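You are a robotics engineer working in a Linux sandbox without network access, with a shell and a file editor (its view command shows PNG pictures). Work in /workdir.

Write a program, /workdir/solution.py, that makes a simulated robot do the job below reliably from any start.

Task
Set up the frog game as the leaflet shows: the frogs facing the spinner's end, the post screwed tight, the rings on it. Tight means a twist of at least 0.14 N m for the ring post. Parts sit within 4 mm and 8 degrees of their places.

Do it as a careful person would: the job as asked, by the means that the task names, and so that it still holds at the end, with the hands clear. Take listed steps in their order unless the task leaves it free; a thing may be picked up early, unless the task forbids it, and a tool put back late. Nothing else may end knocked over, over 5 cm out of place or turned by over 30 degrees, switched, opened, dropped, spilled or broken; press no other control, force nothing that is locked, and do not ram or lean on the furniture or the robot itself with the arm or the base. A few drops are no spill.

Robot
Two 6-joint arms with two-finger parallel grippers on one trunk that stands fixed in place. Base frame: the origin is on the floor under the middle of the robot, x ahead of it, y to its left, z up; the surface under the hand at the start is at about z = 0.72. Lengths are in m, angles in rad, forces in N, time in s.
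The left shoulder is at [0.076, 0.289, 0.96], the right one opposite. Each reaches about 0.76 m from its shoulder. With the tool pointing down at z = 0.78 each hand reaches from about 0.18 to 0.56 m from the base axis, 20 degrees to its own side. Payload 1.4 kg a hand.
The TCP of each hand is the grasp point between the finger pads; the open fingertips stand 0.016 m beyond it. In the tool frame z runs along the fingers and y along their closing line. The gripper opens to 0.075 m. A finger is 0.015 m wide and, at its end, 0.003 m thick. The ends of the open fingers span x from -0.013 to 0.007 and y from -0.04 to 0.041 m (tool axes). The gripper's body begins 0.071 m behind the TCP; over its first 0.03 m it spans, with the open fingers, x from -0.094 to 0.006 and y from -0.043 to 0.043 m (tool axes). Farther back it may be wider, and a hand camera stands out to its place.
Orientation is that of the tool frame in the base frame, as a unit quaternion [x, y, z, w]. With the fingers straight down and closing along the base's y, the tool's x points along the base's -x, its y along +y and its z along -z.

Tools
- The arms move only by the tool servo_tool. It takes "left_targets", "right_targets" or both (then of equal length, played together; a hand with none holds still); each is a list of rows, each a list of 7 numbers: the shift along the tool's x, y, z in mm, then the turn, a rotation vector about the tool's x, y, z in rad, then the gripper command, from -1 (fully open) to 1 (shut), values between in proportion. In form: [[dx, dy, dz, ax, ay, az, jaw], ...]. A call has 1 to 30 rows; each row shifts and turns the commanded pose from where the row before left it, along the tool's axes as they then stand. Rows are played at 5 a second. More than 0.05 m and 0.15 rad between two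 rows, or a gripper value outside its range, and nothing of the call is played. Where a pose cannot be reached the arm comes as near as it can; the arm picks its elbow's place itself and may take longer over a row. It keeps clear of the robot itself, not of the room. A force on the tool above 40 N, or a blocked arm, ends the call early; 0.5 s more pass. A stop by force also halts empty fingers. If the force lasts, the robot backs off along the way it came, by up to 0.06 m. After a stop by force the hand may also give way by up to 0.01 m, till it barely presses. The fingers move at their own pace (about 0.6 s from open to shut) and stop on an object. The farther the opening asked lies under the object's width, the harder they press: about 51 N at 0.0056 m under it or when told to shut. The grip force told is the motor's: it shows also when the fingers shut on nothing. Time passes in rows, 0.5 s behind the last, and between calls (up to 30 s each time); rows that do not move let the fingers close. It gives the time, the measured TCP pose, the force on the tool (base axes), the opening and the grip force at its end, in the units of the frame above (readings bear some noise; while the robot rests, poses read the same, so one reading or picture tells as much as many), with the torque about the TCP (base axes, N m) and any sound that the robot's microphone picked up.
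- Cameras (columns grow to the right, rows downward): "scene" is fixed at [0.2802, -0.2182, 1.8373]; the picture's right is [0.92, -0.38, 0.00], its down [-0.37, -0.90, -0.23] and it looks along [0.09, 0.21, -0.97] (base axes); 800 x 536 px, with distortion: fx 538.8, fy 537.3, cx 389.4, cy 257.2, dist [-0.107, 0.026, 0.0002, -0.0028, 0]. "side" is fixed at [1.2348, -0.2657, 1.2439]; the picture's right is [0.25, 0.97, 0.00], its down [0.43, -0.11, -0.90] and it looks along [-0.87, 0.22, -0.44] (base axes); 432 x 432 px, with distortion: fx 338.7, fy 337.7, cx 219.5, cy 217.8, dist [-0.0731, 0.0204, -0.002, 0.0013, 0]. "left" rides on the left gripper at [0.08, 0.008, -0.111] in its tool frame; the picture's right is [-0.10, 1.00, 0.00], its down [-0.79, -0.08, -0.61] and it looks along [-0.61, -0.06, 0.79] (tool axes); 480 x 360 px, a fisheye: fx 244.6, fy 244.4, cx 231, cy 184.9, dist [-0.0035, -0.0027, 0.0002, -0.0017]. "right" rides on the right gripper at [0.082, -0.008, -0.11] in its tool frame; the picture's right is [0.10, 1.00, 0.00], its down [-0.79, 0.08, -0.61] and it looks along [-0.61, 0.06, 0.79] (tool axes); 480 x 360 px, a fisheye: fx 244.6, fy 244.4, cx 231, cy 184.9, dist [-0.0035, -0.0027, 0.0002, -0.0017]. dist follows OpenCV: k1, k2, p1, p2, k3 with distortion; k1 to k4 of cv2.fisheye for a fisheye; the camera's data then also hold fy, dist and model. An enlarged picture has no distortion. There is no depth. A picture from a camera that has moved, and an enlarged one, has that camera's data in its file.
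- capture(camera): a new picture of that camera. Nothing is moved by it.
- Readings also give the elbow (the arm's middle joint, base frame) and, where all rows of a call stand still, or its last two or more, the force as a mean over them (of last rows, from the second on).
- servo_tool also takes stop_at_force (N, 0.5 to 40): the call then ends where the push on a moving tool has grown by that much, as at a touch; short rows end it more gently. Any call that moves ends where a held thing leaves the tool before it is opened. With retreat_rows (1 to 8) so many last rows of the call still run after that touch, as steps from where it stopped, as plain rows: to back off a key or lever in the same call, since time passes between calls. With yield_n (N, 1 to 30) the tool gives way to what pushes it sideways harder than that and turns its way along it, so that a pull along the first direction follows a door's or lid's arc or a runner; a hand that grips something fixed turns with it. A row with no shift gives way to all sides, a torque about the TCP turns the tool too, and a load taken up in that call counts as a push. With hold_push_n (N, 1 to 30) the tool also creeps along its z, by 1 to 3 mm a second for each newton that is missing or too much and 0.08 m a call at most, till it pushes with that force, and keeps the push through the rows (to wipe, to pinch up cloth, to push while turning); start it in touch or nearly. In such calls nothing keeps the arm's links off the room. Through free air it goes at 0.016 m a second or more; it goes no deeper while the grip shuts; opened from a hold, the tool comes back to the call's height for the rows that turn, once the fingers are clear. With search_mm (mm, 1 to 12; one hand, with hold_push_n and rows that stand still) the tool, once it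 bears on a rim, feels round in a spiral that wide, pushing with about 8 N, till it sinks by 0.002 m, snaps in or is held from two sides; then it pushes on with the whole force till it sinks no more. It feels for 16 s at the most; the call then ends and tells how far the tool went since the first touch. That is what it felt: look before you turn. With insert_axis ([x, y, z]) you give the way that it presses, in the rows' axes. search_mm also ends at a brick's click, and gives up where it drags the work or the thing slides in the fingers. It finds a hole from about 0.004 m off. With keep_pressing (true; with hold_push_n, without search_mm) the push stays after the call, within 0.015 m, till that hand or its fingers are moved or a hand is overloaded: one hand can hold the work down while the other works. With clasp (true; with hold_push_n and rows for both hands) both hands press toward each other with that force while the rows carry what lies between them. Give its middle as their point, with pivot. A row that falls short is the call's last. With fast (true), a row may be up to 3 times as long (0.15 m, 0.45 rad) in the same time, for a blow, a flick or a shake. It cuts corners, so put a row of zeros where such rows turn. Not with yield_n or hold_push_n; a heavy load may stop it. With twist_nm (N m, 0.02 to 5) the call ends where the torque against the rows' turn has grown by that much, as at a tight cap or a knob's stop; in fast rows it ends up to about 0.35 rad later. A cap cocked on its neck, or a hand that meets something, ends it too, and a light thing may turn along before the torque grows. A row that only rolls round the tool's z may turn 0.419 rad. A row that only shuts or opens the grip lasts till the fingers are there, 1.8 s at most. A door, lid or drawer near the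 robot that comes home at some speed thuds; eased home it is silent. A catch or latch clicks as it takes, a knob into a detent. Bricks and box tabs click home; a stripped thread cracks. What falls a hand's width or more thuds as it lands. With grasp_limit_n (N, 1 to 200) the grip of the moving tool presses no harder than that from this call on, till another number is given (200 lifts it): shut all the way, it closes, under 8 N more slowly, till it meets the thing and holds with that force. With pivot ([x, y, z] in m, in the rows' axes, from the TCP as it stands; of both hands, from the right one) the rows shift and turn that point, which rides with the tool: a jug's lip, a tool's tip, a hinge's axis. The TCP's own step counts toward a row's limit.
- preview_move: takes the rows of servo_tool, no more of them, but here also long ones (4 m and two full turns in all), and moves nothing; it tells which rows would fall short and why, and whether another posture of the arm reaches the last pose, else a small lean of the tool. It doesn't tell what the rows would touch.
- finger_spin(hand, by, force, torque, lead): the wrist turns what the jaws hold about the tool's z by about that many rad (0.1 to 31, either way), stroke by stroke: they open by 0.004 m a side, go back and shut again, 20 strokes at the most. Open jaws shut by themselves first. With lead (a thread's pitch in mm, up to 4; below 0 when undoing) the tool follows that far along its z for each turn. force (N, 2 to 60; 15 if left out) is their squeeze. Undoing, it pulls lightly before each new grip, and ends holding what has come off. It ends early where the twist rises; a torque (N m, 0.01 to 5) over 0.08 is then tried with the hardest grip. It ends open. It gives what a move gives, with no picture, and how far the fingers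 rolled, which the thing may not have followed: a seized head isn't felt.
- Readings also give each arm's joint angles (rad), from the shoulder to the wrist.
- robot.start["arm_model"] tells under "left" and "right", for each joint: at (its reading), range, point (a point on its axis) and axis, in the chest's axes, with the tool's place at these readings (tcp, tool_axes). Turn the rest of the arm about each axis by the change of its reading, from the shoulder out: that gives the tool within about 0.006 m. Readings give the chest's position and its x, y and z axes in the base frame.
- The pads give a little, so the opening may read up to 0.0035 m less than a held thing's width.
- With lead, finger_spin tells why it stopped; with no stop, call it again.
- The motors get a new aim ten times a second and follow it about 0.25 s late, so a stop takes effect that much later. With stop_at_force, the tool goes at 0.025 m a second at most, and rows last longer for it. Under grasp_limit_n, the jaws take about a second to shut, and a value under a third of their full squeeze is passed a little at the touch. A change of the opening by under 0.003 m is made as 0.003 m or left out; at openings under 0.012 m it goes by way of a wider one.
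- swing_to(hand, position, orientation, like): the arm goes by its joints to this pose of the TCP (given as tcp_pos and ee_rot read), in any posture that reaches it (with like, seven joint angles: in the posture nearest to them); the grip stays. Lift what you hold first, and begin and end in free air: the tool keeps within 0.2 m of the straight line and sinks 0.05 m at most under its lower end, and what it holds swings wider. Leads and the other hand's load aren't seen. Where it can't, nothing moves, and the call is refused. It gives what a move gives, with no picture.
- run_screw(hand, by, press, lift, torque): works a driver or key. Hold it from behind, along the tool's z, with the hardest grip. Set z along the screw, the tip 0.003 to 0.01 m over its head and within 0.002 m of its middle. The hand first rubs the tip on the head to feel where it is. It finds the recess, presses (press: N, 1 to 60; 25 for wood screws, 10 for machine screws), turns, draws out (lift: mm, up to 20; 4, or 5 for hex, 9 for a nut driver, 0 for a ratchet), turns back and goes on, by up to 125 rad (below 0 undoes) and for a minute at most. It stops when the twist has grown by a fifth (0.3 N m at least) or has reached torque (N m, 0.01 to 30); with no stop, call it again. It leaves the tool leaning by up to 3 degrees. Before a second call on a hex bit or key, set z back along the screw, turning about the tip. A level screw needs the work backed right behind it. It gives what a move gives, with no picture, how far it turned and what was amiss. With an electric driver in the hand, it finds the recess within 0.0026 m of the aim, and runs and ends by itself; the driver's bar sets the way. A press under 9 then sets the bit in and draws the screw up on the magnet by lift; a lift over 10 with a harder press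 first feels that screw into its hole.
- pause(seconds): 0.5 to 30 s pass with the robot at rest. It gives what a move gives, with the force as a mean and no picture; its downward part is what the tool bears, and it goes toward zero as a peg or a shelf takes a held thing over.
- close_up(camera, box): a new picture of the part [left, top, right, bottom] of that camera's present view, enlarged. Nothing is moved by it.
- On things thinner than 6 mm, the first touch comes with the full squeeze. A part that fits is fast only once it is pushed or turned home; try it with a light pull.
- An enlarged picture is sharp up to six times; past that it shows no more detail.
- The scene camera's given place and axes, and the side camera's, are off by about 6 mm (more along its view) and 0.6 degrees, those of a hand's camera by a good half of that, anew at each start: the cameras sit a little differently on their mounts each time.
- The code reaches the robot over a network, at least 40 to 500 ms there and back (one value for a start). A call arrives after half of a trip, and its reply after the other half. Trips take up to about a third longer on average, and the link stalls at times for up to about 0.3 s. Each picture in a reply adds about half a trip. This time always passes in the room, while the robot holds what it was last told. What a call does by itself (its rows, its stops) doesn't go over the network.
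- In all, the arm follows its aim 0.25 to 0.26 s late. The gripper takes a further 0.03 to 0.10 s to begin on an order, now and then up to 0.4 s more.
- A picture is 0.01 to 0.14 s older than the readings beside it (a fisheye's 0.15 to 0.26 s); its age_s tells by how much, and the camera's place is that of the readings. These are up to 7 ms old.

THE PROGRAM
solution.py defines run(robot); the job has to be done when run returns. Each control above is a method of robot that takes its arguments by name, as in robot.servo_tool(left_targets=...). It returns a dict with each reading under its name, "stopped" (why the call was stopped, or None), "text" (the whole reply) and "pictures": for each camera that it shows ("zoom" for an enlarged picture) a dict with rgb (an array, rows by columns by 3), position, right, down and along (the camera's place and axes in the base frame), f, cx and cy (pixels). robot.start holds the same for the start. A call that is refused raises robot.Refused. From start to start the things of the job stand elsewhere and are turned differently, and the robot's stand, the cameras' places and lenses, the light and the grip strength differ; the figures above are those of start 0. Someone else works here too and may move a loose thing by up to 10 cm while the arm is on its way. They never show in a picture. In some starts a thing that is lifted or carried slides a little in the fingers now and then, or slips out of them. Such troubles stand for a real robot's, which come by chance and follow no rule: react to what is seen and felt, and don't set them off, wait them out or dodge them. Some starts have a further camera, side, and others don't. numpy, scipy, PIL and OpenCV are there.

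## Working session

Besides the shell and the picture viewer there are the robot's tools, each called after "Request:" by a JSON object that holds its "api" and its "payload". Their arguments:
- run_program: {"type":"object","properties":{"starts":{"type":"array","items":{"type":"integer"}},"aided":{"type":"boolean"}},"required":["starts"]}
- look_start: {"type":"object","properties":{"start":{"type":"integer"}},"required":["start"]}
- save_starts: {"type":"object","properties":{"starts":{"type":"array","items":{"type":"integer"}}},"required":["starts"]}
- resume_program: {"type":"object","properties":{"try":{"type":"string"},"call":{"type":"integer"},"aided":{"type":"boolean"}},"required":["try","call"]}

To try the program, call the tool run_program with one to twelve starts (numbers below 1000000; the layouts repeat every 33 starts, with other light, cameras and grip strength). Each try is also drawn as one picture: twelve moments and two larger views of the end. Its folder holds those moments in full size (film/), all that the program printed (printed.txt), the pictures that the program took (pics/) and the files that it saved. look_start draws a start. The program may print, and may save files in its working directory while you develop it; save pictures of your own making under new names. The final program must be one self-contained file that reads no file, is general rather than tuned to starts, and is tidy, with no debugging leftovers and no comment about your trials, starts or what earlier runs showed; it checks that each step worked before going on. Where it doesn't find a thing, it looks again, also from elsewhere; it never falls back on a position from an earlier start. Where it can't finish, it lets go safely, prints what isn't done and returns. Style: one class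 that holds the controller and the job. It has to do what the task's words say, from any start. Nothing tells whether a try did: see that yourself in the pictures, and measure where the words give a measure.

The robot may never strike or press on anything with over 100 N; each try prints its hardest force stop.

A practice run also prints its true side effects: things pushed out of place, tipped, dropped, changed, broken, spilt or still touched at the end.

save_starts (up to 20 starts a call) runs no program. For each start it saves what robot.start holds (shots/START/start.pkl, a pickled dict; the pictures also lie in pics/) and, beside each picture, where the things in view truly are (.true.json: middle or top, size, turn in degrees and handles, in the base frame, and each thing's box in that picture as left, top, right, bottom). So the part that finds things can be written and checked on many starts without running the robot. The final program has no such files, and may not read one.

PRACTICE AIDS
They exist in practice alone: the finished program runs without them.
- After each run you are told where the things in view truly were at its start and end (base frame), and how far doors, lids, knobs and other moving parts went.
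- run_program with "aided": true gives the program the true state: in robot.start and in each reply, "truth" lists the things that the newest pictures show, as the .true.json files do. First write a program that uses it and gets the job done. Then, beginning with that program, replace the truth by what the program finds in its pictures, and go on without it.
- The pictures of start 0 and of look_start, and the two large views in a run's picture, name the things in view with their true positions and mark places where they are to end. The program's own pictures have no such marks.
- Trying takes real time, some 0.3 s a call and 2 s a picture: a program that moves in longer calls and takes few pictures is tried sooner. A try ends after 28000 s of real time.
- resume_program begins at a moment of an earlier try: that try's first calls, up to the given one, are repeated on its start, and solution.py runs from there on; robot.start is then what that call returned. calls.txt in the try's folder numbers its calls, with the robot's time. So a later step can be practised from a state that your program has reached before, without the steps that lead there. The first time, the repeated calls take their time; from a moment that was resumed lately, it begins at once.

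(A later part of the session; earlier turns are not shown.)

```bash
cd /workdir; cat src/h_handle.py
```

```text
    # ------------------------------------------------------------ planning

    def rate(self, arm, tools, openings, lift, maps):
        """What it costs to work at each tool pose, coming from lift above it; infinite where the arm cannot."""
        costs = np.full(len(tools), np.inf)
        good = np.flatnonzero(tools[:, 2, 2] < -0.1)
        room = np.minimum(self.joints(arm, tools[good])[1], self.joints(arm, shift(z=lift) @ tools[good])[1])
        good, room = good[room > 0.04], room[room > 0.04]
        for first in range(0, len(good), 500):
            some = good[first:first + 500]
            free = self.clearance(arm, tools[some], maps, openings[some]) > 0
            costs[some] = np.where(free[0], 2.0 * ~free[1] + 0.5 * ~free[2] + 0.2 / room[first:first + 500]
                                   + 2 * (1 + tools[some, 2, 2]), np.inf)
        return costs

    def rate_places(self, arm, kind, places, lift, maps, grips=slice(None), letting_go=False):
        """The cost of each grip (columns) at each place of a part (rows)."""
        openings = kind.widths[grips] + LET_GO if letting_go else kind.openings[grips]
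        tools = (np.asarray(places)[:, None] @ kind.grips[grips]).reshape(-1, 4, 4)
        return self.rate(arm, tools, np.tile(openings, len(places)), lift, maps).reshape(len(places), -1)

    def rate_step(self, step, maps):
        """The cost of a step for each arm, turn of the part and grip."""
        puts = np.full((2, len(step.kind.symmetry), len(step.kind.grips)), np.inf)
        goals = step.base.T @ step.place @ step.kind.symmetry
        for arm, put in zip(self.arms, puts):
            put[:, step.grips] = np.max([self.rate_places(arm, step.kind, goals @ S, step.lift, maps, step.grips, True)
                                         for S in step.sweep], axis=0)
        return puts

    def rate_picks(self, thing, maps):
        """The cost of taking a thing, for each arm and grip."""
        return np.array([self.rate_places(arm, thing.kind, [thing.T], HOVER, maps)[0] + thing.kind.costs
                         + thing.wear[arm.hand] + 0.3 * arm.parked for arm in self.arms])

    def plan(self, thing, step, clear_of=()):
        """The cheapest way to begin taking a thing to its place: straight there, or to a rest for a new grip.

        With clear_of, some reliefs, it is always to a rest where these are not in the way.
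        """
        kind, maps = thing.kind, self.maps([thing])
        picks, puts = self.rate_picks(thing, maps)[:, None], self.rate_step(step, maps)
        side, way, grip = np.unravel_index(np.argmin(picks + puts), puts.shape)
        best = Record(cost=np.inf if clear_of else (picks + puts).min(), thing=thing, arm=self.arms[side], grip=grip,
                      turn=kind.symmetry[way], rest=None)
        if best.cost > 7 and kind.name not in (*BOARDS, 'deck') and np.isfinite(picks).any():
            rests, down, up = self.rate_rests(thing, self.maps([thing], clear_of))
            up = up + np.where(kind.costs < ROUGH, kind.costs, np.inf)
            onward = (up + puts.min(1, keepdims=True)).min((0, 2))
            for _ in range(3 if len(rests) else 0):
                via = down + onward[:, None] + REGRIP
                if (picks + via).min() < best.cost:
                    side, way, grip = np.unravel_index(np.argmin(picks + via), via.shape)
                    best = Record(cost=(picks + via).min(), thing=thing, arm=self.arms[side], grip=grip, rest=rests[way])
                onward = (up + via.min(1, keepdims=True)).min((0, 2))
        return best

    def rate_rests(self, thing, maps):
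        """Poses in which to set a thing down, and for each arm, pose and grip the costs of that and of taking it up.

        A thing that has tipped over may also be laid as it lies, or be let go on an edge so that it rocks upright.
        """
        kind, spots = thing.kind, self.free_spots(thing, maps)
        tipped = bool(kind.falls and thing.T[2, 2] < 0.9)
        steady = kind.rests + [shift(z=-TABLE) @ thing.T] * tipped
        edges = [lying(kind.model, lean) for lean in (25 * X, -34 * X, 28 * Y, -28 * Y)] * tipped
        rests, table = [], []
        for rest in steady + edges:
            tools = rest @ kind.grips
            above = self.clearance(self.arms[0], shift(x=0.5, z=TABLE) @ tools, height_maps([]), kind.openings)[0] > 0
            grips = np.flatnonzero(above & (tools[:, 2, 2] < -0.1) & ((kind.costs < ROUGH) | (rest is kind.rests[0])))
            places = np.array([pose(spot) @ S @ shift(*-apply(rest, kind.middle)[:2]) @ rest
                               for spot in spots for S in turns(Z, 12)]).reshape(-1, 4, 4)
            costs = np.full((2, len(places), len(tools)), np.inf)
            for arm, cost in zip(self.arms, costs if spots else ()):
                cost[:, grips] = self.rate_places(arm, kind, places, HOVER, maps, grips)
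            rests.append(places)
            table.append(costs)
        return (np.concatenate(rests), np.concatenate(table, 1),
                np.concatenate(table[:len(steady)] + table[:1] * len(edges), 1))

    def free_spots(self, thing, maps):
        """Up to 10 roomy spots, well apart, on the part of the table where the kit was laid out."""
        taken = (maps[0] > TABLE + MM) | ~self.mat
        room = cv2.distanceTransform((~taken).astype(np.uint8), cv2.DIST_L2, 5) * CELL
        places = (np.indices(MAP_SIZE).transpose(1, 2, 0) + 0.5) * CELL + MAP_LOW
        worth = np.where(room > thing.kind.radius + 0.004, np.minimum(room, 0.07) + 0.1 - 0.1 * places[..., 0], 0)
        spots = []
        while len(spots) < 10 and worth.max() > 0:
            spot = places[np.unravel_index(np.argmax(worth), worth.shape)]
            worth[np.linalg.norm(places - spot, axis=2) < 0.05] = 0
            spots.append((*spot, TABLE))
        return spots

    def mark_mat(self):
        """Notes the area among the things as they were found: that much is surely table."""
        corners = np.concatenate([apply(thing.T, thing.kind.model.corners)[:, :2] for thing in self.standing()])
        self.mat = np.zeros(MAP_SIZE, np.uint8)
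        cv2.fillConvexPoly(self.mat, cv2.convexHull(((corners - MAP_LOW) / CELL).astype(np.int32)[:, ::-1].copy()), 1)
        self.mat = self.mat > 0

    # ------------------------------------------------------------ taking and setting down

    def reach_over(self, arm, T, lift):
        """A tool pose raised by lift, or by as much of it as the arm can."""
        tools = np.array([shift(z=z) @ T for z in np.linspace(lift, 0, 9)])
        return tools[np.argmax(self.joints(arm, tools)[1] > 0.03)]

    def grasp(self, arm, thing, index):
        """Looks at a thing from over one of its grips and shuts the hand on it; False if it lies otherwise than thought."""
        kind = thing.kind
        grip, width, opening = kind.grips[index], kind.widths[index], kind.openings[index]
        wear = self.wear_out(arm, thing, index)
        corners, skin, planned = apply(thing.T, kind.model.corners), apply(thing.T, kind.skin), thing.T @ grip
        lift = np.clip(corners[:, 2].max() + 0.012 - apply(planned, PAD * MM)[2], 0.03, 0.065)
        hover = self.reach_over(arm, planned, lift)
        wide = max(opening, 60 * MM)
        wide = wide if self.clearance(arm, hover[None], self.maps(), wide)[1] > 0 else opening
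        self.take_over(arm)
        blind = self.in_sight(skin, (hover @ arm.mount)[:3, 3], [thing]).mean() < 0.4
        aside = (blind or kind.face.any()) and self.go_and_see(skin, 0.21, [arm], [thing], face=thing.T[:3, :3] @ kind.face)
        if not aside:
            self.travel(arm, hover, wide)
        seen = self.insist(arm, self.shoot(arm, around(corners, 0.02)), thing, 0.014)
        self.update(thing, seen, grip[:3, 3])
        goal = seen @ grip
        moved = gap(planned, goal)
        if np.linalg.norm(moved[:3]) > 0.015 or np.linalg.norm(moved[3:]) > 0.15 or not np.isfinite(
                self.rate_places(arm, kind, [thing.T], 0.02, self.maps([thing]), [index])[0, 0]):
            thing.wear[arm.hand] = wear
            return False
        hover, rough = pose(Z * (hover - goal)[2, 3]) @ goal, kind.costs[index] >= ROUGH
        if aside:
            self.travel(arm, hover, opening)
            if not blind:
                goal = self.see_edge_on(arm, thing, seen) @ grip
        else:
            self.glide(arm, hover, speed=0.5, opening=opening)
        self.glide(arm, shift(z=-1.5 * MM * rough) @ goal, speed=0.4, free=not rough)
        self.settle(arm, goal, (3 if rough else 1.3) * MM)
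        self.note('at grip', miss=gap(goal, self.tool(arm)) / ([MM] * 3 + [DEG] * 3))
        self.jaws(arm, 0.0)
        self.note('shut', width=arm.width / MM, force=self.reply[arm.hand + '_grip_force'], miss=gap(goal, self.tool(arm)) / ([MM] * 3 + [DEG] * 3))
        if not (4 * MM if rough else width - 4 * MM) < arm.width < width + 2 * MM:
            self.jaws(arm, opening)
            self.glide(arm, hover, speed=0.5)
            return False
        thing.wear[arm.hand], arm.index, arm.source = wear, index, thing.T
        arm.grip = arm.taken = inverse(nudge(grip, gap(goal, self.tool(arm)) * (1, 0, 1, 0, 1, 0)))
        arm.held, arm.idle_bias, arm.held_width, arm.aim, arm.origin = thing, arm.bias, width, arm.q, goal
        arm.least_width, arm.unsure, arm.failures = EMPTY if rough else max(arm.width - 3 * MM, EMPTY), False, 0
        return True

    def see_edge_on(self, arm, board, T):
        """The pose T of a board, corrected across its thickness by a look along it."""
        model, screens = board.kind.model, self.screens(arm, [board])
        view = self.shoot(arm, around(apply(T, model.corners), 0.02))
        fit = max((refine(view, model, U, U, spread((0.7, 3, 0.7), (0.7, 0.3, 1)), screens, (6, 4, 2.5, 1.4, 0.8))
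                   for U in (T @ shift(y=y * MM) for y in range(-6, 7, 3))), key=lambda fit: fit.support)
        self.note('edge-on', view, model, fit, screens, off=gap(T, fit.T) / ([MM] * 3 + [DEG] * 3))
        return fit.T if fit.support > board.kind.known and fit.count > 25 else T

    def wear_out(self, arm, thing, index):
        """Makes a grip, and those like it, dearer for the next plan; gives the wear as it was before."""
        grips, wear = thing.kind.grips, thing.wear[arm.hand]
        apart = np.linalg.norm((grips - grips[index])[:, :3] * (1, 1, 1, 20), axis=(1, 2))
        thing.wear[arm.hand] = wear + 2 * np.exp(-apart ** 2 / 0.2)
        return wear

    def lift(self, arm):
        arm.held.placed, arm.held.rack, arm.held.relief = False, None, None
        self.glide(arm, self.reach_over(arm, self.tool(arm), 0.06), speed=0.25)

    def in_hand(self, arm, shifts, turns):
        """Information on the held thing's pose, from how far it may shift and turn about the pads (tool axes)."""
        slopes = np.eye(6)
        slopes[:3, 3:] = np.cross(np.eye(3), apply(inverse(arm.taken), PAD * MM)).T
        slopes = np.kron(np.eye(2), arm.taken[:3, :3]) @ slopes
        return slopes.T @ spread(shifts, turns) @ slopes

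    def see_held(self, arm, view):
        """Corrects the pose of the held thing in the hand, by much only if it has clearly slid; gives how well it fits."""
        kind, tool, screens = arm.held.kind, self.tool(arm), self.screens(arm, self.things)
        T = tool @ arm.taken
        fit, slid = [refine(view, kind.model, T, T, trust, screens, blurs) for trust, blurs in (
            (self.in_hand(arm, (1.2, 0.4, 1.5), (0.4, 0.5, 0.4)), (4, 2.5, 1.5, 0.8)),
            (self.in_hand(arm, (4, 0.4, 4), (0.5, 4, 0.5)), (12, 8, 5, 3, 2, 1.3, 0.8)))]
        doubt = 0.035 + 0.6 * np.linalg.norm(gap(T, slid.T)[3:])
        if slid.support > max(fit.support + doubt, 0.45) and not kind.face.any():
            fit, arm.taken = slid, inverse(tool) @ slid.T
        self.note('held ' + kind.name, view, kind.model, fit, screens, off=gap(T, fit.T) / ([MM] * 3 + [DEG] * 3), slid=fit is slid)
        if fit.support > 0.45:
            arm.grip = inverse(tool) @ fit.T
        arm.held.T = tool @ arm.grip
        return fit.support

    def watch(self, arm, step, goal):
        """Has the other arm see from the side how a part sits in this hand, over its place; gives whether it did."""
        kind, tool = arm.held.kind, self.tool(arm)
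        T = tool @ arm.grip
        other = self.go_and_see(apply(T, kind.skin), 0.28, [other for other in self.arms if other is not arm],
                                face=tool[:3, 1], beside=arm)
        if other:
            view = self.shoot(other, around(apply(goal, kind.model.corners), max(0.05, 0.1 - kind.radius)))
            tool = self.see_base(other, view, step.base) @ step.place @ inverse(goal) @ tool
            T, trust = tool @ arm.grip, self.in_hand(arm, (12, 0.5, 12), (0.5, 8, 0.5))
            guesses = [tool @ at(*PAD) @ spin(Y * angle * DEG) @ at(*-PAD) @ arm.grip for angle in range(-16, 17, 4)]
            screens, reach = self.screens(other, [arm.held]), 0.012 / pixel_size(view, T[:3, 3])
            fits = [refine(view, kind.model, slide(view, kind.model, U, reach, 3, screens)[1], U, trust, screens,
                           (6, 4, 2.5, 1.4, 0.8)) for U in guesses]
            fit = max(fits, key=lambda fit: fit.support * (fit.share > 0.35))
            self.note('watch', view, kind.model, fit, screens, off=gap(T, fit.T) / ([MM] * 3 + [DEG] * 3))
            self.park(other)
            if fit.support > 0.62 and fit.share > 0.35:
                arm.grip = arm.taken = inverse(tool) @ fit.T
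                return True
        return False

    def let_go(self, arm, T):
        """Opens the hand round a thing that now rests at T, and rises clear of it."""
        thing, arm.held, arm.bias = arm.held, None, arm.idle_bias
        thing.T = T
        self.relax(arm, min(arm.held_width + LET_GO, OPEN))
        lift = apply(T, thing.kind.model.corners)[:, 2].max() + 0.015 - apply(self.tool(arm), PAD * MM)[2]
        arm.aim = arm.q
        self.glide(arm, self.reach_over(arm, self.tool(arm), np.clip(lift, 0.03, 0.07)), speed=0.4)

    def set_down(self, arm, T):
        """Stands the held thing on the table at T."""
        kind = arm.held.kind
        self.travel(arm, shift(z=0.02) @ T @ inverse(arm.grip))
        self.see_held(arm, self.shoot(arm, around(apply(self.tool(arm) @ arm.grip, kind.model.corners), 0.015)))
        self.glide(arm, shift(z=0.006) @ T @ inverse(arm.grip), speed=0.3)
        self.press(arm, (T, np.zeros(6), 2), (T, wrench(-1.5 * T[2, :3], kind.middle), 2))
        self.let_go(arm, resting(kind, self.tool(arm) @ arm.grip))

    def put_back(self, arm):
        """Lowers the held thing, however it hangs, at the spot that it came from, and lets it go."""
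        thing, T = arm.held, arm.origin @ arm.grip
        arm.least_width, arm.grip = EMPTY, inverse(arm.origin) @ shift(z=-0.03) @ T
        self.travel(arm, self.reach_over(arm, arm.origin, 0.05))
        for height in np.linspace(0.04, 0, 6):
< truncated lines 243-279 >
...])
                    if (np.linalg.norm(moved[:2]) > 0.038 or abs(moved[5]) > 20 * DEG
                            or headroom(maps, apply(places[-1], rim))[1].min() < -MM):
                        break
                    cost = self.strain(places[-1], picks) + 0.1 * costs.min() + 8 * length
                    if cost < best.cost and np.isfinite(self.rate_places(self.arms[side], kind, places, HOVER, maps, [grip])).all():
                        best = Record(cost=cost, arm=self.arms[side], grip=grip, point=point, way=length * S[:3, 0])
        return None if best.way is None else best

    def drag(self, arm, point, way):
        """Slides the held tray by a point of it, pulling just as hard as that takes."""
        start, length = resting(self.tray.kind, self.tool(arm) @ arm.grip), np.linalg.norm(way)
        pull, gone, T = 4 * unit(way), 0.0, start
        while gone < length - MM and np.linalg.norm(pull) < 22:
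            goal = dragged(start, point, unit(way) * min(gone + 5 * MM, length + 2 * MM))
            goal = turned(goal, [wrap(heading(T) - heading(goal)) / DEG], point)[0]
            self.press(arm, (goal, wrench(pull @ goal[:3, :3], point), 2))
            T = self.tool(arm) @ arm.grip
            pull = pull + 160 * (apply(goal, point) - apply(T, point)) * (1, 1, 0)
            gone = (apply(T, point) - apply(start, point)) @ unit(way)
            self.note('drag', pull=pull, gone=gone / MM, off=gap(start, T) / ([MM] * 3 + [DEG] * 3))
        self.press(arm, (resting(self.tray.kind, T), np.zeros(6), 4))
        self.let_go(arm, resting(self.tray.kind, self.tool(arm) @ arm.grip))

    # ------------------------------------------------------------ putting parts in

    def aim_at(self, arm, step, over):
        """Looks at the held part and at its place, and brings it to over(place); gives the place as this arm sees it."""
        kind = arm.held.kind
        goal = step.base.T @ step.place
        for again in range(3):
            held = apply(self.tool(arm) @ arm.grip, kind.model.corners)
            view = self.shoot(arm, np.r_[held, around(apply(goal, kind.model.corners), max(0.03, 0.1 - kind.radius))])
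            taken, support = arm.taken, self.see_held(arm, view)
            seen = self.see_base(arm, view, step.base)
            self.update(step.base, seen, step.place[:3, 3])
            goal = seen @ step.place
            doubt = (support < 0.56 or step.tries > (1 if kind.face.any() else 2)
                     or (kind.name == 'leg' and arm.taken is not taken))
            watched = doubt and not again and kind.name in ENTRIES and self.watch(arm, step, goal)
            if support < 0.4 and not (watched or again) and kind.name in SMALL_PARTS and step.tries < 3:
                arm.unsure = True
                raise RuntimeError(f'the {kind.name} is not seen in the hand as it was taken')
            tool = over(goal) @ inverse(arm.grip)
            way = np.linalg.norm((tool - self.tool(arm))[:2, 3])
            self.glide(arm, tool, speed=0.4)
            if way < 5 * MM:
                break
        self.settle(arm, tool, 1.5 * MM)
        return goal

    def jiggle(self, arm, T, down, stir):
        """Bears lightly on the held part at T and stirs it ever harder, so that it finds its seat."""
        sizes, angles = np.r_[np.linspace(0.3, 1, 26), 0.5, 0], np.arange(28) * np.pi / 4
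        self.press(arm, *[(T, wrench(np.r_[size * np.multiply(stir, (np.cos(angle), np.sin(angle))), -down]), 1)
                          for size, angle in zip(sizes, angles)])

    def insert(self, arm, step):
        """Puts the held part into its socket: it lands on one corner, slides till that is caught, and comes upright."""
        kind = arm.held.kind
        depth, half, lean, skew = ENTRIES[kind.name]
        depth, half = depth * MM, np.array(half) * MM
        inset = np.array((3.5, 2.5) if kind.face.any() else (4.2, 4.2)) * MM

        def entering(place, sides, height, short=0.0, shares=(1, 1, 1)):
            corner, angles = np.r_[sides * half, 0], np.r_[sides * lean, sides.prod() * skew] * shares * DEG
            tilt = spin(Z * angles[2]) @ spin(Y * angles[0]) @ spin(-X * angles[1])
            return place @ pose(corner + np.r_[-short * sides * inset, height]) @ tilt @ pose(-corner)

        goal = step.base.T @ step.place
        ways = np.array(list(itertools.product((1, -1), repeat=2)))
        tools = np.array([entering(goal, sides, depth, 1) @ inverse(arm.grip) for sides in ways])
        costs = self.rate(arm, tools, np.full(4, arm.width), 0.01, self.maps())
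        for k, sides in enumerate(ways):
            give = self.give(arm, tools[k], apply(goal, np.r_[sides * half, 0])) @ goal[:3, :2] @ (sides * (1, 0.5))
            costs[k] += 3 * unit(give)[2]
        sides = ways[np.argsort(costs)[(step.tries - 1) % max(1, np.isfinite(costs).sum())]]
        self.travel(arm, entering(goal, sides, depth + 0.015, 1) @ inverse(arm.grip))
        goal = self.aim_at(arm, step, lambda place: entering(place, sides, depth + 0.003, 1))
        low, high, edge = np.r_[sides * half, 0], np.r_[sides * half * (-1, 1), 0], np.r_[sides * half * (0, 1), 0]
        along, across, rim = sides[0] * X, sides[1] * Y, depth - 4.5 * MM

        def within(height):
            miss = apply(inverse(goal) @ self.tool(arm) @ arm.grip, [low, high]) - [low, high]
            return miss[:, 2].max() < height and np.abs(miss[:, 1]).max() < 5 * MM

        def tell(tag):
            T = inverse(goal) @ self.tool(arm) @ arm.grip
            self.note(f'{tag:8}', low=(apply(T, low) - low) / MM * np.r_[sides, 1], high=(apply(T, high) - high) / MM * np.r_[sides, 1],
                      rot=turn_of(T) / DEG, sides=sides)
        tell('over')
        self.press(arm, (entering(goal, sides, rim, 1), np.zeros(6), 4))
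        tell('landed')
        inward = 3 * along + 0.8 * across if kind.face.any() else 2.5 * (along + across)
        self.press(arm, (entering(goal, sides, rim, -0.3), wrench(0.3 * inward - 1.6 * Z, low), 4),
                   (entering(goal, sides, rim, -0.5), wrench(inward - 1.8 * Z, low), 4))
        tell('corner')
        self.press(arm, (entering(goal, sides, rim, -0.5, (0, 1, 1)), wrench(0.8 * inward, low) + wrench(-2.8 * Z, edge), 5))
        tell('level')
        self.press(arm, (entering(goal, sides, rim, 0, (0, 1, 0)), wrench(0.5 * along + 2 * across - 2.5 * Z, edge), 5))
        tell('edge')
        self.press(arm, (entering(goal, sides, rim, 0, 0), wrench(0.3 * along + across - 2.5 * Z, edge), 6))
        tell('upright')
        if within(depth - 3.5 * MM):
            self.press(arm, (goal, wrench(-2.5 * Z), int(depth / 0.006) + 1))
            tell('home')
            if not within(min(0.4 * depth, 4 * MM)):
                self.jiggle(arm, goal, 2.5, (1.3, 1.3))
                tell('jiggled')
            if within(0.42 * depth):
                return True
        self.relax(arm)
        self.glide(arm, shift(z=depth + 0.01) @ goal @ inverse(arm.grip), speed=0.3)
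        return False

    def lower(self, arm, step):
        """Lowers the held part straight onto its pegs, stud or forks, and stirs it till it sinks."""
        kind = arm.held.kind
        mouth, force, stir = LOWERINGS[kind.name]
        mouth, stir = mouth * MM, np.array(stir) * min(0.85 + 0.15 * step.tries, 1.6)
        goal = step.base.T @ step.place
        self.travel(arm, shift(z=mouth + 0.012) @ goal @ inverse(arm.grip))
        goal = self.aim_at(arm, step, lambda place: shift(z=mouth + 0.004) @ place)

        def height():
            return apply(inverse(goal) @ self.tool(arm) @ arm.grip, kind.middle)[2] - kind.middle[2]

        def tell(tag):
            self.note(f'{tag:8}', off=gap(goal, self.tool(arm) @ arm.grip) / ([MM] * 3 + [DEG] * 3))
        tell('over')
        self.press(arm, (goal @ shift(z=mouth - 0.005), np.zeros(6), 4), (goal @ shift(z=mouth / 3), wrench(-force / 2 * Z), 3))
        tell('landed')
        if height() > 0.55 * mouth:
            self.jiggle(arm, goal @ shift(z=0.7 * mouth), force, stir)
            tell('jiggled')
        self.press(arm, (goal, wrench(-1.5 * force * Z), 3))
        tell('home')
        home = height() < 0.5 * mouth
        if not home:
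            self.relax(arm)
            self.glide(arm, shift(z=mouth + 0.01) @ goal @ inverse(arm.grip), speed=0.3)
        return home

    # ------------------------------------------------------------ screwing

    def run_down(self, arm, twists):
        """Turns the held post clockwise by its shaft till it sits and the fingers slip; notes each stroke's twist."""
        seat = upright(self.tool(arm) @ arm.grip)
        angles, opening, rest = np.arange(-22, 23) * 0.1, arm.held_width + LET_GO, np.zeros(6)
        tools = np.array([seat @ spin(-Z * angle) @ inverse(arm.grip) for angle in angles])
        costs = self.rate(arm, tools, np.full(len(tools), opening), 0.005, self.maps())
        stops = np.r_[angles[0], angles[(costs > max(2, costs[22] + 1)) | np.isinf(costs)], angles[-1]]
        last = max(stops[stops > 0].min() - 0.1, 0.5)
        first = max(stops[stops < 0].max() + 0.1, last - 2.4)
        angle, total, slips, least = 0.0, 0.0, 0, 0 if twists else 15
        while True:
            self.press(arm, (seat @ spin(-Z * angle), wrench(-2 * Z), 2),
                       (seat @ spin(-Z * last), rest, int((last - angle) / 0.14) + 1))
            twists.append(arm.twist)
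            total, angle = total + last - angle, first
            slips += total > least and arm.twist > np.median(twists[:8]) + SNUG
            self.note('stroke', total=total, M=arm.twist, first=first, last=last)
            if slips > 1 or total > least + 9:
                return
            self.jaws(arm, opening)
            self.press(arm, *[(seat @ spin(-Z * first), rest, rows) for rows in (int((last - first) / 0.14) + 1, 1)])
            self.learn(arm)
            self.jaws(arm, 0.0)

    def grasp_post(self, post, grips, sweep):
        """Takes the post on its stud by one of these grips, with room to turn by sweep; gives the arm."""
        for _ in range(4):
            places, maps = [post.T @ spin(-Z * angle) for angle in np.linspace(0, sweep, 3)], self.maps([post])
            costs = np.array([self.rate_places(arm, post.kind, places, HOVER, maps, grips).max(0) + arm.parked
                              + post.wear[arm.hand][grips] for arm in self.arms])
            side, index = np.unravel_index(np.argmin(costs), costs.shape)
            if np.isfinite(costs.min()) and self.grasp(self.arms[side], post, grips[index]):
                return self.arms[side]
        raise RuntimeError('the post could not be taken on its stud')

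    def find_turn(self, arm, post):
        """Sees how the foot of the post is turned."""
        view = self.shoot(arm, around(apply(post.T, post.kind.model.corners), 0.01))
        fit = hunt(view, post.kind.model, turned(post.T, range(0, 60, 10)), 0.008, spread(2, (0.5, 0.5, 10)),
                   self.screens(arm, [post]), 10)
        self.note('turn', view, post.kind.model, fit, yaw=np.degrees(heading(fit.T)) % 60)
        post.T = pose(post.T[:3, 3], upright(fit.T)[:3, :3])

    def tighten(self, arm, twist):
        """Turns the post, held by its foot, in small steps till this twist is felt; gives whether it was."""
        seat = self.tool(arm) @ arm.grip
        for angle in np.arange(1, 21) * 0.02:
            self.press(arm, (seat @ spin(-Z * angle), np.zeros(6), 1))
            self.note('tighten', angle=angle, M=arm.twist, w=arm.width / MM)
            if arm.twist > twist:
                return True
        return False

    def screw_on(self, step):
        """Screws the post, which stands on its stud, down and then tight; gives whether it got tight."""
        post = step.part
        arm = self.holder() or self.grasp_post(post, step.grips, STROKE)
        post.placed = True
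        self.run_down(arm, step.twists)
        self.let_go(arm, step.base.T @ step.place)
        self.find_turn(arm, post)
        arm = self.grasp_post(post, np.flatnonzero(post.kind.widths == 24 * MM), 0.4)
        tight = self.tighten(arm, np.median(step.twists[:8]) + TIGHT)
        self.let_go(arm, post.T)
        return tight

    def lower_ring(self, arm, step):
        """Takes the held ring, which is on the post, as far down as there is room for the hand."""
        goal = step.base.T @ step.place
        heights = np.arange(0, (step.seat - step.place)[2, 3], -2 * MM)
        tools = np.array([shift(z=z) @ goal @ inverse(arm.grip) for z in heights])
        costs = self.rate(arm, tools, np.full(len(tools), arm.held_width + LET_GO), 0.0, self.maps())
        lowest = max(np.argmax(np.r_[costs, np.inf] > costs[0] + 1.5) - 1, 0)
        self.note('ring', down=heights[lowest] / MM, left=(heights[lowest] - heights[-1]) / MM)
        self.press(arm, (shift(z=heights[lowest]) @ goal, np.zeros(6), 2 + lowest // 3))

    def inspect(self, arm, thing, step):
        """Looks whether a part that was let go sits at its place; else notes where it is, or that it is lost."""
        kind, eyes = thing.kind, []
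        corners, skin = apply(thing.T, kind.model.corners), apply(thing.T, kind.skin)
        for again in range(3):
            if again or kind.face.any():
                self.go_and_see(skin, 0.21, [arm], [thing], eyes, thing.T[:3, :3] @ kind.face)
            view = self.shoot(arm, np.r_[corners, around(thing.T[:3, 3], 0.06)])
            eyes.append(view.camera[:3, 3])
            seat, screens = self.see_base(arm, view, step.base, sure=False) @ step.seat, self.screens(arm, [thing])
            seats = [seat @ S for S in turns(X, 24)[:6 if kind.name == 'spinner' else 1]]
            home = max((refine(view, kind.model, T, T, in_frame(spread((1.5, 1.5, 0.8), (0.5, 0.5, 1)), T), screens,
                               (6, 4, 2.5, 1.4, 0.8)) for T in seats), key=lambda fit: fit.support)
            guesses = [shift(z=share * step.depth) @ home.T for share in (0.5, 1)]
            other = max((hunt(view, kind.model, [T], 0.01, spread(3, 4), screens, level=False) for T in guesses),
                        key=lambda fit: fit.support)
            fit = other if other.support > home.support + 0.04 else home
            off = np.abs(apply(fit.T, kind.feet) - apply(seat, kind.feet)).max(0)
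            astray = off[2] > 0.55 * step.depth or off[:2].max() > 6 * MM
            self.note('inspect', view, kind.model, home, screens, off=gap(seat, home.T) / ([MM] * 3 + [DEG] * 3))
            self.note('  other', view, kind.model, other, screens, off=gap(seat, other.T) / ([MM] * 3 + [DEG] * 3), z=off / MM, astray=astray)
            if fit.support > kind.known and not astray:
                return True
            if fit.support > kind.known and again and not self.overlaps(kind, fit.T, [thing]):
                thing.T = fit.T
                return False
        thing.lost = True
        return False
```

```bash
cd /workdir; cat src/f_control.py; cat src/d_arm.py
```

```text
class FrogGame:
    """The controller and the job."""

    def __init__(self, robot):
        self.robot = robot
        self.kinds = make_kinds()
        self.lenses = robot.start['pictures']
        self.scene = camera_told(self.lenses['scene'])
        self.arms = [self.make_arm(hand) for hand in HANDS]
        self.things = []
        self.plate = relief(trunk_shape(), np.eye(4))
        self.guard = height_maps([relief(trunk_shape(), shift(x=-2 * MM, z=10 * MM))], 0.0)
        self.read(robot.start)
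        for arm in self.arms:
            self.resync(arm)

    # ------------------------------------------------------------ the arms

    def make_arm(self, hand):
        told = pose_read(self.robot.start, hand)
        return Record(hand=hand, offsets=np.zeros(6), base=np.eye(4), bias=np.zeros(6), opening=OPEN, held=None,
                      slack=np.zeros(6), load=np.zeros(6),
                      mount=inverse(told) @ camera_told(self.lenses[hand]), mount_support=0.0,
                      body=hand_points(hand), parked=False, failures=0)

    def read(self, reply):
        self.reply = reply
        for arm in self.arms:
            if arm.hand + '_tcp_pos' in reply:
                arm.q = ((joints_read(reply, arm.hand) + arm_joints(arm.hand, pose_read(reply, arm.hand))[0]) / 2
                         - BACKLASH * np.clip((arm.slack + arm.load) / PLAY, -1, 1))
                arm.width, arm.twist = reply[arm.hand + '_gripper_width'], reply[arm.hand + '_moment'][2]
        return reply

    def resync(self, arm):
        """Takes the arm's command to stand where the arm is."""
        arm.aim, arm.slack, arm.load, arm.push = arm.q, np.zeros(6), np.zeros(6), np.zeros(6)
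        arm.command = arm_chain(arm.hand, arm.q + arm.bias)[0]

    def tool(self, arm, q=None):
        """The true pose of the tool, as far as the arm is calibrated."""
        return arm.base @ arm_chain(arm.hand, (arm.q if q is None else q) + arm.offsets)[0]

    def joints(self, arm, T):
        return arm_joints(arm.hand, inverse(arm.base) @ T, arm.offsets)

    def rows(self, arm, aims, loads, openings):
        """Rows that take the joints through aims, leading by their friction and by the loads they are to bear."""
        rows = []
        for q, load, opening in zip(aims, loads, openings):
            arm.slack = np.clip(arm.slack + 10 * (q + load - arm.aim - arm.load), -PLAY, PLAY)
            command = arm_chain(arm.hand, q + arm.bias + arm.slack + load)[0]
            start, count = arm.command, max(1, int(np.ceil(row_length(arm.command, command) / 1.1)))
            for k in range(count):
                step = gap(arm.command, blend(start, command, (k + 1) / count))
                arm.command = nudge(arm.command, step)
                rows.append([float(v) for v in (*step[:3] / MM, *step[3:], np.clip(1 - 2 * opening / OPEN, -1, 1))])
            arm.aim, arm.load, arm.opening = q, load, opening
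        return rows

    def play(self, arm, aims, loads=None, openings=None):
        loads = np.zeros((len(aims), 6)) if loads is None else loads
        openings = np.broadcast_to(arm.opening if openings is None else openings, len(aims))
        self.send(arm, self.rows(arm, aims, loads, openings))

    def send(self, arm, rows):
        arm.parked = False
        for first in range(0, len(rows), 30):
            reply = self.read(self.robot.servo_tool(**{arm.hand + '_targets': rows[first:first + 30]}))
            if reply['stopped'] or 'out of reach' in reply['text']:
                outward = unit((self.tool(arm)[:3, 3] - arm_base(arm.hand)) * (1, 1, 0))
                self.anchor(arm, 0.03 * outward * ("robot's body" in reply['text']))
                raise RuntimeError(f"the {arm.hand} arm was stopped: {reply['stopped'] or 'out of reach'}")
        if self.slipped(arm):
            raise RuntimeError(f'the {arm.held.kind.name} has slipped')

    def anchor(self, arm, step):
        """Commands an arm outright to where it is, or to a step from there, so that its command is known again."""
        self.resync(arm)
        goal = pose(step) @ arm.command
        with contextlib.suppress(self.robot.Refused):
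            self.read(self.robot.swing_to(hand=arm.hand, position=goal[:3, 3].tolist(),
                                          orientation=Rotation.from_matrix(goal[:3, :3]).as_quat().tolist(),
                                          like=list(self.reply[arm.hand + '_joint angles'])))
            arm.aim, arm.command = arm.q, goal

    def slipped(self, arm):
        return arm.held is not None and arm.opening == 0 and arm.width < arm.least_width

    def learn(self, arm):
        """After a move through free air: puts what the joints missed down to their load, unless it is too much."""
        off = (self.tool(arm) - self.tool(arm, arm.aim))[:3, 3]
        if off[2] > 0.015 or np.linalg.norm(off) > 0.028:
            self.anchor(arm, np.maximum(0.025 * unit(off), (-1, -1, 0.01)))
            raise RuntimeError(f'the {arm.hand} hand has met something')
        miss = arm.aim - arm.q
        bias = np.clip(arm.bias + miss - 0.7 * np.clip(miss, -0.005, 0.005), -0.06, 0.06)
        arm.slack = np.clip(arm.slack + miss - (bias - arm.bias), -PLAY, PLAY)
        arm.aim, arm.bias = arm.q, bias

    def follow(self, arm, path, speed=1.0, opening=None, free=True):
        """Moves along a path of joint angles from the present aim on; speed is in longest rows, for all or each."""
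        path = np.array([arm.aim, *path])
        tools = [arm_chain(arm.hand, q)[0] for q in path]
        way = np.cumsum(np.r_[0, np.array([row_length(a, b) + 1e-9 for a, b in zip(tools, tools[1:])]) / speed])
        ends = paced(way[-1])
        self.play(arm, np.array([np.interp(ends, way, column) for column in path.T]).T, openings=opening)
        if free:
            self.learn(arm)

    def line(self, arm, *goals):
        """The joint path along straight lines through tool poses."""
        tools, start = [], self.tool(arm, arm.aim)
        for goal in goals:
            count = int(3 * row_length(start, goal)) + 1
            tools += [pose(start[:3, 3] + (goal - start)[:3, 3] * share, blend(start, goal, share)[:3, :3])
                      for share in np.arange(1, count + 1) / count]
            start = goal
        path, room = self.joints(arm, np.array(tools))
        if room.min() < -0.04:
            raise RuntimeError(f'the {arm.hand} arm cannot reach along its way')
        return path

    def glide(self, arm, *goals, **how):
        self.follow(arm, self.line(arm, *goals), **how)

    def settle(self, arm, goal, within):
        """Brings the tool to a pose in free air, to within so many metres."""
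        for _ in range(4):
            miss = gap(self.tool(arm), goal)
            if np.linalg.norm(miss[:3]) + 0.04 * np.linalg.norm(miss[3:]) < within:
                return
            self.glide(arm, goal, speed=0.5)

    def jaws(self, arm, opening):
        arm.opening = opening
        self.send(arm, [[0.0] * 6 + [float(1 - 2 * opening / OPEN)]])

    def press(self, arm, *stages):
        """Takes the held part through stages: a pose, the wrench that it is to exert there, and a count of rows."""
        aims, loads = [], []
        start, back = self.tool(arm, arm.aim) @ arm.grip, inverse(arm.grip)
        for goal, push, count in stages:
            push = np.kron(np.eye(2), goal[:3, :3]) @ push
            for share in np.arange(1, count + 1) / count:
                T = blend(start, goal, share)
                aims.append(self.joints(arm, T @ back)[0])
                slopes = arm_slopes(arm.hand, aims[-1] + arm.offsets, apply(inverse(arm.base), T[:3, 3]))
                loads.append(slopes.T @ (arm.push + share * (push - arm.push)) / STIFFNESS)
            start, arm.push = goal, push
        self.play(arm, aims, loads)

    def give(self, arm, tool, point):
        """How far a point that rides on the tool yields for each newton (base axes)."""
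        slopes = arm_slopes(arm.hand, self.joints(arm, tool)[0] + arm.offsets, apply(inverse(arm.base), point))[:3]
        return slopes / STIFFNESS @ slopes.T

    def relax(self, arm, opening=None):
        """Takes all push off the arm where it stands, and then sets its jaws."""
        arm.aim, arm.slack, arm.load, arm.push = arm.q, np.zeros(6), np.zeros(6), np.zeros(6)
        self.play(arm, [arm.q] * 2, openings=[arm.opening, arm.opening if opening is None else opening])

    def maps(self, without=(), more=()):
        """Height maps of all that stands or last stood on the table, of the robot's own trunk and of more reliefs."""
        for thing in self.standing(without):
            if thing.relief is None or np.abs(gap(thing.relief[0], thing.T)).max() > 0.001:
                thing.relief = thing.T, relief(thing.kind.model, thing.T)
        last_seen = [thing for thing in self.missing() if thing.relief]
        return height_maps([self.plate, *more] + [thing.relief[1] for thing in self.standing(without) + last_seen])

    def clearance(self, arm, tools, maps, openings=None, load=None):
        """The least room under the hand at each tool pose, for each berth; load are more points that ride along.

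        The robot guards its trunk by its readings, so near the trunk the hand also needs room where it is read to be.
        """
        openings = np.broadcast_to(arm.opening if openings is None else openings, len(tools))
        points, margin = arm.body.points + arm.body.opening * openings[:, None, None], arm.body.margin
        if load is not None:
            points = np.concatenate([points, np.broadcast_to(load, (len(tools), *load.shape))], 1)
            margin = np.r_[margin, np.zeros(len(load))]
        placed = points @ tools[:, :3, :3].transpose(0, 2, 1) + tools[:, None, :3, 3]
        room = (headroom(maps, placed) - margin).min(-1)
        near = np.flatnonzero(((placed[..., 0] < 0.2) & (placed[..., 2] < 0.92)).any(1) & (room[0] > 0))
        for k, q in zip(near, self.joints(arm, tools[near])[0]):
            room[:, k] = np.minimum(room[:, k], headroom(self.guard, apply(arm_chain(arm.hand, q)[0], points[k])).min(-1))
        return room

    def travel(self, arm, goal, opening=None):
        """Takes the tool to a far pose: up out of the things, over them by the joints, and down."""
        maps = self.maps()
        load = apply(arm.grip, arm.held.kind.skin) if arm.held else None
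        widest = max(arm.opening, opening or 0)

        def room_along(path):
            return self.clearance(arm, np.array([self.tool(arm, q) for q in path]), maps, widest, load)[2]

        def ascent(T):
            path, room = self.joints(arm, np.array([shift(z=z) @ T for z in np.arange(0, 0.2, 0.008)]))
            done = (room_along(path) > 0.015) | (np.r_[room[1:], -1] < min(room[0], 0.03))
            return path[:np.argmax(done) + 1]

        def detours(q):
            """Free ways to stay at q, or to lift or unfold the arm from there."""
            low, high = np.minimum(JOINT_LOW + (0, 0.1, 0.45, 0, 0, 0), q), np.maximum(JOINT_HIGH - 0.1, q)
            ways = [np.linspace(q, np.clip(q + count * np.array(step), low, high), count + 1) for count in (2, 4, 8, 14)
                    for step in ((0, -0.035, 0, 0.035, 0, 0), (0, 0, -0.04, 0.04, 0, 0))]
            return [q[None]] + [way for way in ways for room in [room_along(way)] if room.min() >= min(room[0], 0.012)]

        up, down = ascent(self.tool(arm, arm.aim)), ascent(goal)[::-1]
        count = int(np.abs(down[0] - up[-1]).max() / 0.04) + 4
        wanted = np.minimum(0.012 + 0.012 * np.minimum(np.arange(count), np.arange(count)[::-1]), 0.03)
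        best, path = -np.inf, None
        for start, end in sorted(itertools.product(detours(up[-1]), detours(down[0])), key=lambda ends: sum(map(len, ends))):
            over = np.linspace(start[-1], end[-1], count)
            spare = (room_along(over) - wanted).min()
            if spare > best:
                best, path = spare, np.concatenate([up, start, over, end[::-1], down])
            if spare >= 0:
                break
        if best < 0: self.note('tight way', spare=best / MM)
        self.follow(arm, path, np.interp(room_along(path), (0.005, 0.03), (0.4, 1.0)), opening)

    def park(self, arm):
        if not arm.parked:
            side = SIDE[arm.hand]
            self.travel(arm, pose((0.15, 0.53 * side, 1.02), turn(Z * side * 1.2) @ turn(-Y * 0.3) @ DOWN))
            arm.parked = True

    def take_over(self, arm):
        """Makes way for an arm."""
        for other in self.arms:
            if other is not arm:
                self.park(other)

# ---------------------------------------------------------------- arms

HANDS = ('left', 'right')
SIDE = {'left': 1.0, 'right': -1.0}
DOWN = np.diag([-1.0, 1.0, -1.0])
SHOULDER_OUT, UPPER_ARM, FOREARM, WRIST_DROP = 0.02, 0.264, np.array([0.245, 0.06]), 0.074
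WRIST_TO_TCP = np.array([0.044, 0.0, 0.1663])
JOINT_LOW = np.array([-2.58, -1.535, 0.035, -1.535, -1.535, -2.059])
JOINT_HIGH = np.array([2.58, 2.059, 3.054, 1.535, 1.535, 2.059])
PLAY = np.array([4.8, 7.0, 4.5, 3.2, 3.5, 3.0]) * 1e-3     # how far a joint trails its command
BACKLASH = np.array([1.8, 0, 0, 0, 0, 0]) * 1e-3           # the part of that which its reading does not show
STIFFNESS = np.array([80.0, 80.0, 80.0, 10.0, 10.0, 10.0])  # N m per rad
SIGHTING = np.repeat((1.0 * MM, 0.25 * DEG), 3)             # how well a look at the tray tells the tool's pose
OPEN, EMPTY = 75 * MM, 2 * MM


def arm_base(hand):
    return np.array([0.06, 0.3 * SIDE[hand], 0.96])


def trunk_shape():
    """The room round the robot's trunk and shoulders that a hand has to keep out of."""
    return shape([box((0, 170), (-460, 460), (0, 868), 'black', edges=False)]
                 + [rod((60, y, 0), (60, y, 1020), 68, 'black') for y in (-300, 300)])


def joints_read(reply, hand):
    """The six joint angles of a reply, counted the same way round for both arms."""
    q, s = reply[hand + '_joint angles'], SIDE[hand]
    return np.array([-s * q[0], q[1], q[3], q[4], s * (q[5] - np.pi / 2), s * q[6]])


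def arm_chain(hand, q):
    """The tool's pose for joint angles q, and a point on each joint's axis with that axis."""
    R = turn(Z * q[0])
    across = R[:, 1]
    shoulder = arm_base(hand) + SHOULDER_OUT * R[:, 0]
    elbow = shoulder + R @ turn(Y * q[1]) @ (Z * UPPER_ARM)
    bend = elbow + R @ turn(Y * (q[1] + q[2] - np.pi / 2)) @ [FOREARM[0], 0, FOREARM[1]]
    R = R @ turn(Y * (q[1] + q[2] + q[3] - np.pi))
    wrist = bend - WRIST_DROP * R[:, 2]
    rolled = R @ turn(X * q[4]) @ turn(Z * q[5])
    axes = rolled @ DOWN
    return (pose(wrist + axes @ WRIST_TO_TCP, axes), np.array([arm_base(hand), shoulder, elbow, bend, wrist, wrist]),
            np.array([Z, across, across, across, R[:, 0], rolled[:, 2]]))


def arm_joints(hand, T, offsets=np.zeros(6)):
    """Joint readings for tool poses (one or a stack), and the room left before a limit: about rad, below 0 if none."""
    wrist = T[..., :3, 3] - T[..., :3, :3] @ WRIST_TO_TCP - arm_base(hand)
    swing = np.arctan2(wrist[..., 1], wrist[..., 0])
    c, s = np.cos(swing)[..., None], np.sin(swing)[..., None]
    R = T[..., :3, :3] @ DOWN
    row0, row1, row2 = c * R[..., 0, :] + s * R[..., 1, :], c * R[..., 1, :] - s * R[..., 0, :], R[..., 2, :]
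    pitch = np.arctan2(row0[..., 2], row2[..., 2])
    lean, roll = -np.arcsin(np.clip(row1[..., 2], -1, 1)), np.arctan2(row1[..., 0], row1[..., 1])
    out = np.hypot(wrist[..., 0], wrist[..., 1]) - SHOULDER_OUT + WRIST_DROP * np.sin(pitch)
    up = wrist[..., 2] + WRIST_DROP * np.cos(pitch)
    span, fore = np.hypot(out, up), np.linalg.norm(FOREARM)
    fold = np.arccos(np.clip((span ** 2 - UPPER_ARM ** 2 - fore ** 2) / (2 * UPPER_ARM * fore), -1, 1))
    lift = np.arctan2(out, up) - np.arctan2(fore * np.sin(fold), UPPER_ARM + fore * np.cos(fold))
    elbow = fold + np.arctan2(FOREARM[1], FOREARM[0])
    q = np.stack([swing, lift, elbow, pitch + np.pi - lift - elbow, lean, roll], -1)
    room = np.minimum(np.minimum(q - JOINT_LOW, JOINT_HIGH - q) - np.abs(offsets), 2).min(-1)
    bent = np.minimum((UPPER_ARM + fore - span) * 12, (fold - offsets[2] - 0.2) * 0.4)
    return q - offsets, np.minimum(room, bent)


def arm_slopes(hand, q, point):
    """How a point that rides on the tool shifts, and how the tool turns, with each joint (base axes)."""
    _, places, axes = arm_chain(hand, q)
    return np.r_[np.cross(axes, point - places).T, axes.T]


def error_slopes(hand, q):
    """How the tool's pose changes, in units of SIGHTING, with the joints' offsets and the base's shift and tilt."""
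    point = arm_chain(hand, q)[0][:3, 3]
    tilts = np.r_[np.cross([X, Y], point - arm_base(hand)).T, np.eye(3, 2)]
    return np.c_[arm_slopes(hand, q, point), np.eye(6, 3), tilts] / SIGHTING[:, None]


def pose_read(reply, hand):
    return pose(reply[hand + '_tcp_pos'], Rotation.from_quat(reply[hand + '_ee_rot']).as_matrix())


def row_length(A, B):
    """The way from A to B in longest rows."""
    step = gap(A, B)
    return max(np.linalg.norm(step[:3]) / 0.044, np.linalg.norm(step[3:]) / 0.135)


def paced(total):
    """Where rows end along a way of total length: a soft start, at most 1 a row and a very soft end."""
    for count in itertools.count(2):
        k = np.arange(count)
        steps = np.minimum(np.minimum(1, 0.6 * (k + 1)), 0.06 * 3.0 ** k[::-1])
        if steps.sum() >= total:
            return np.cumsum(steps) * total / steps.sum()
```

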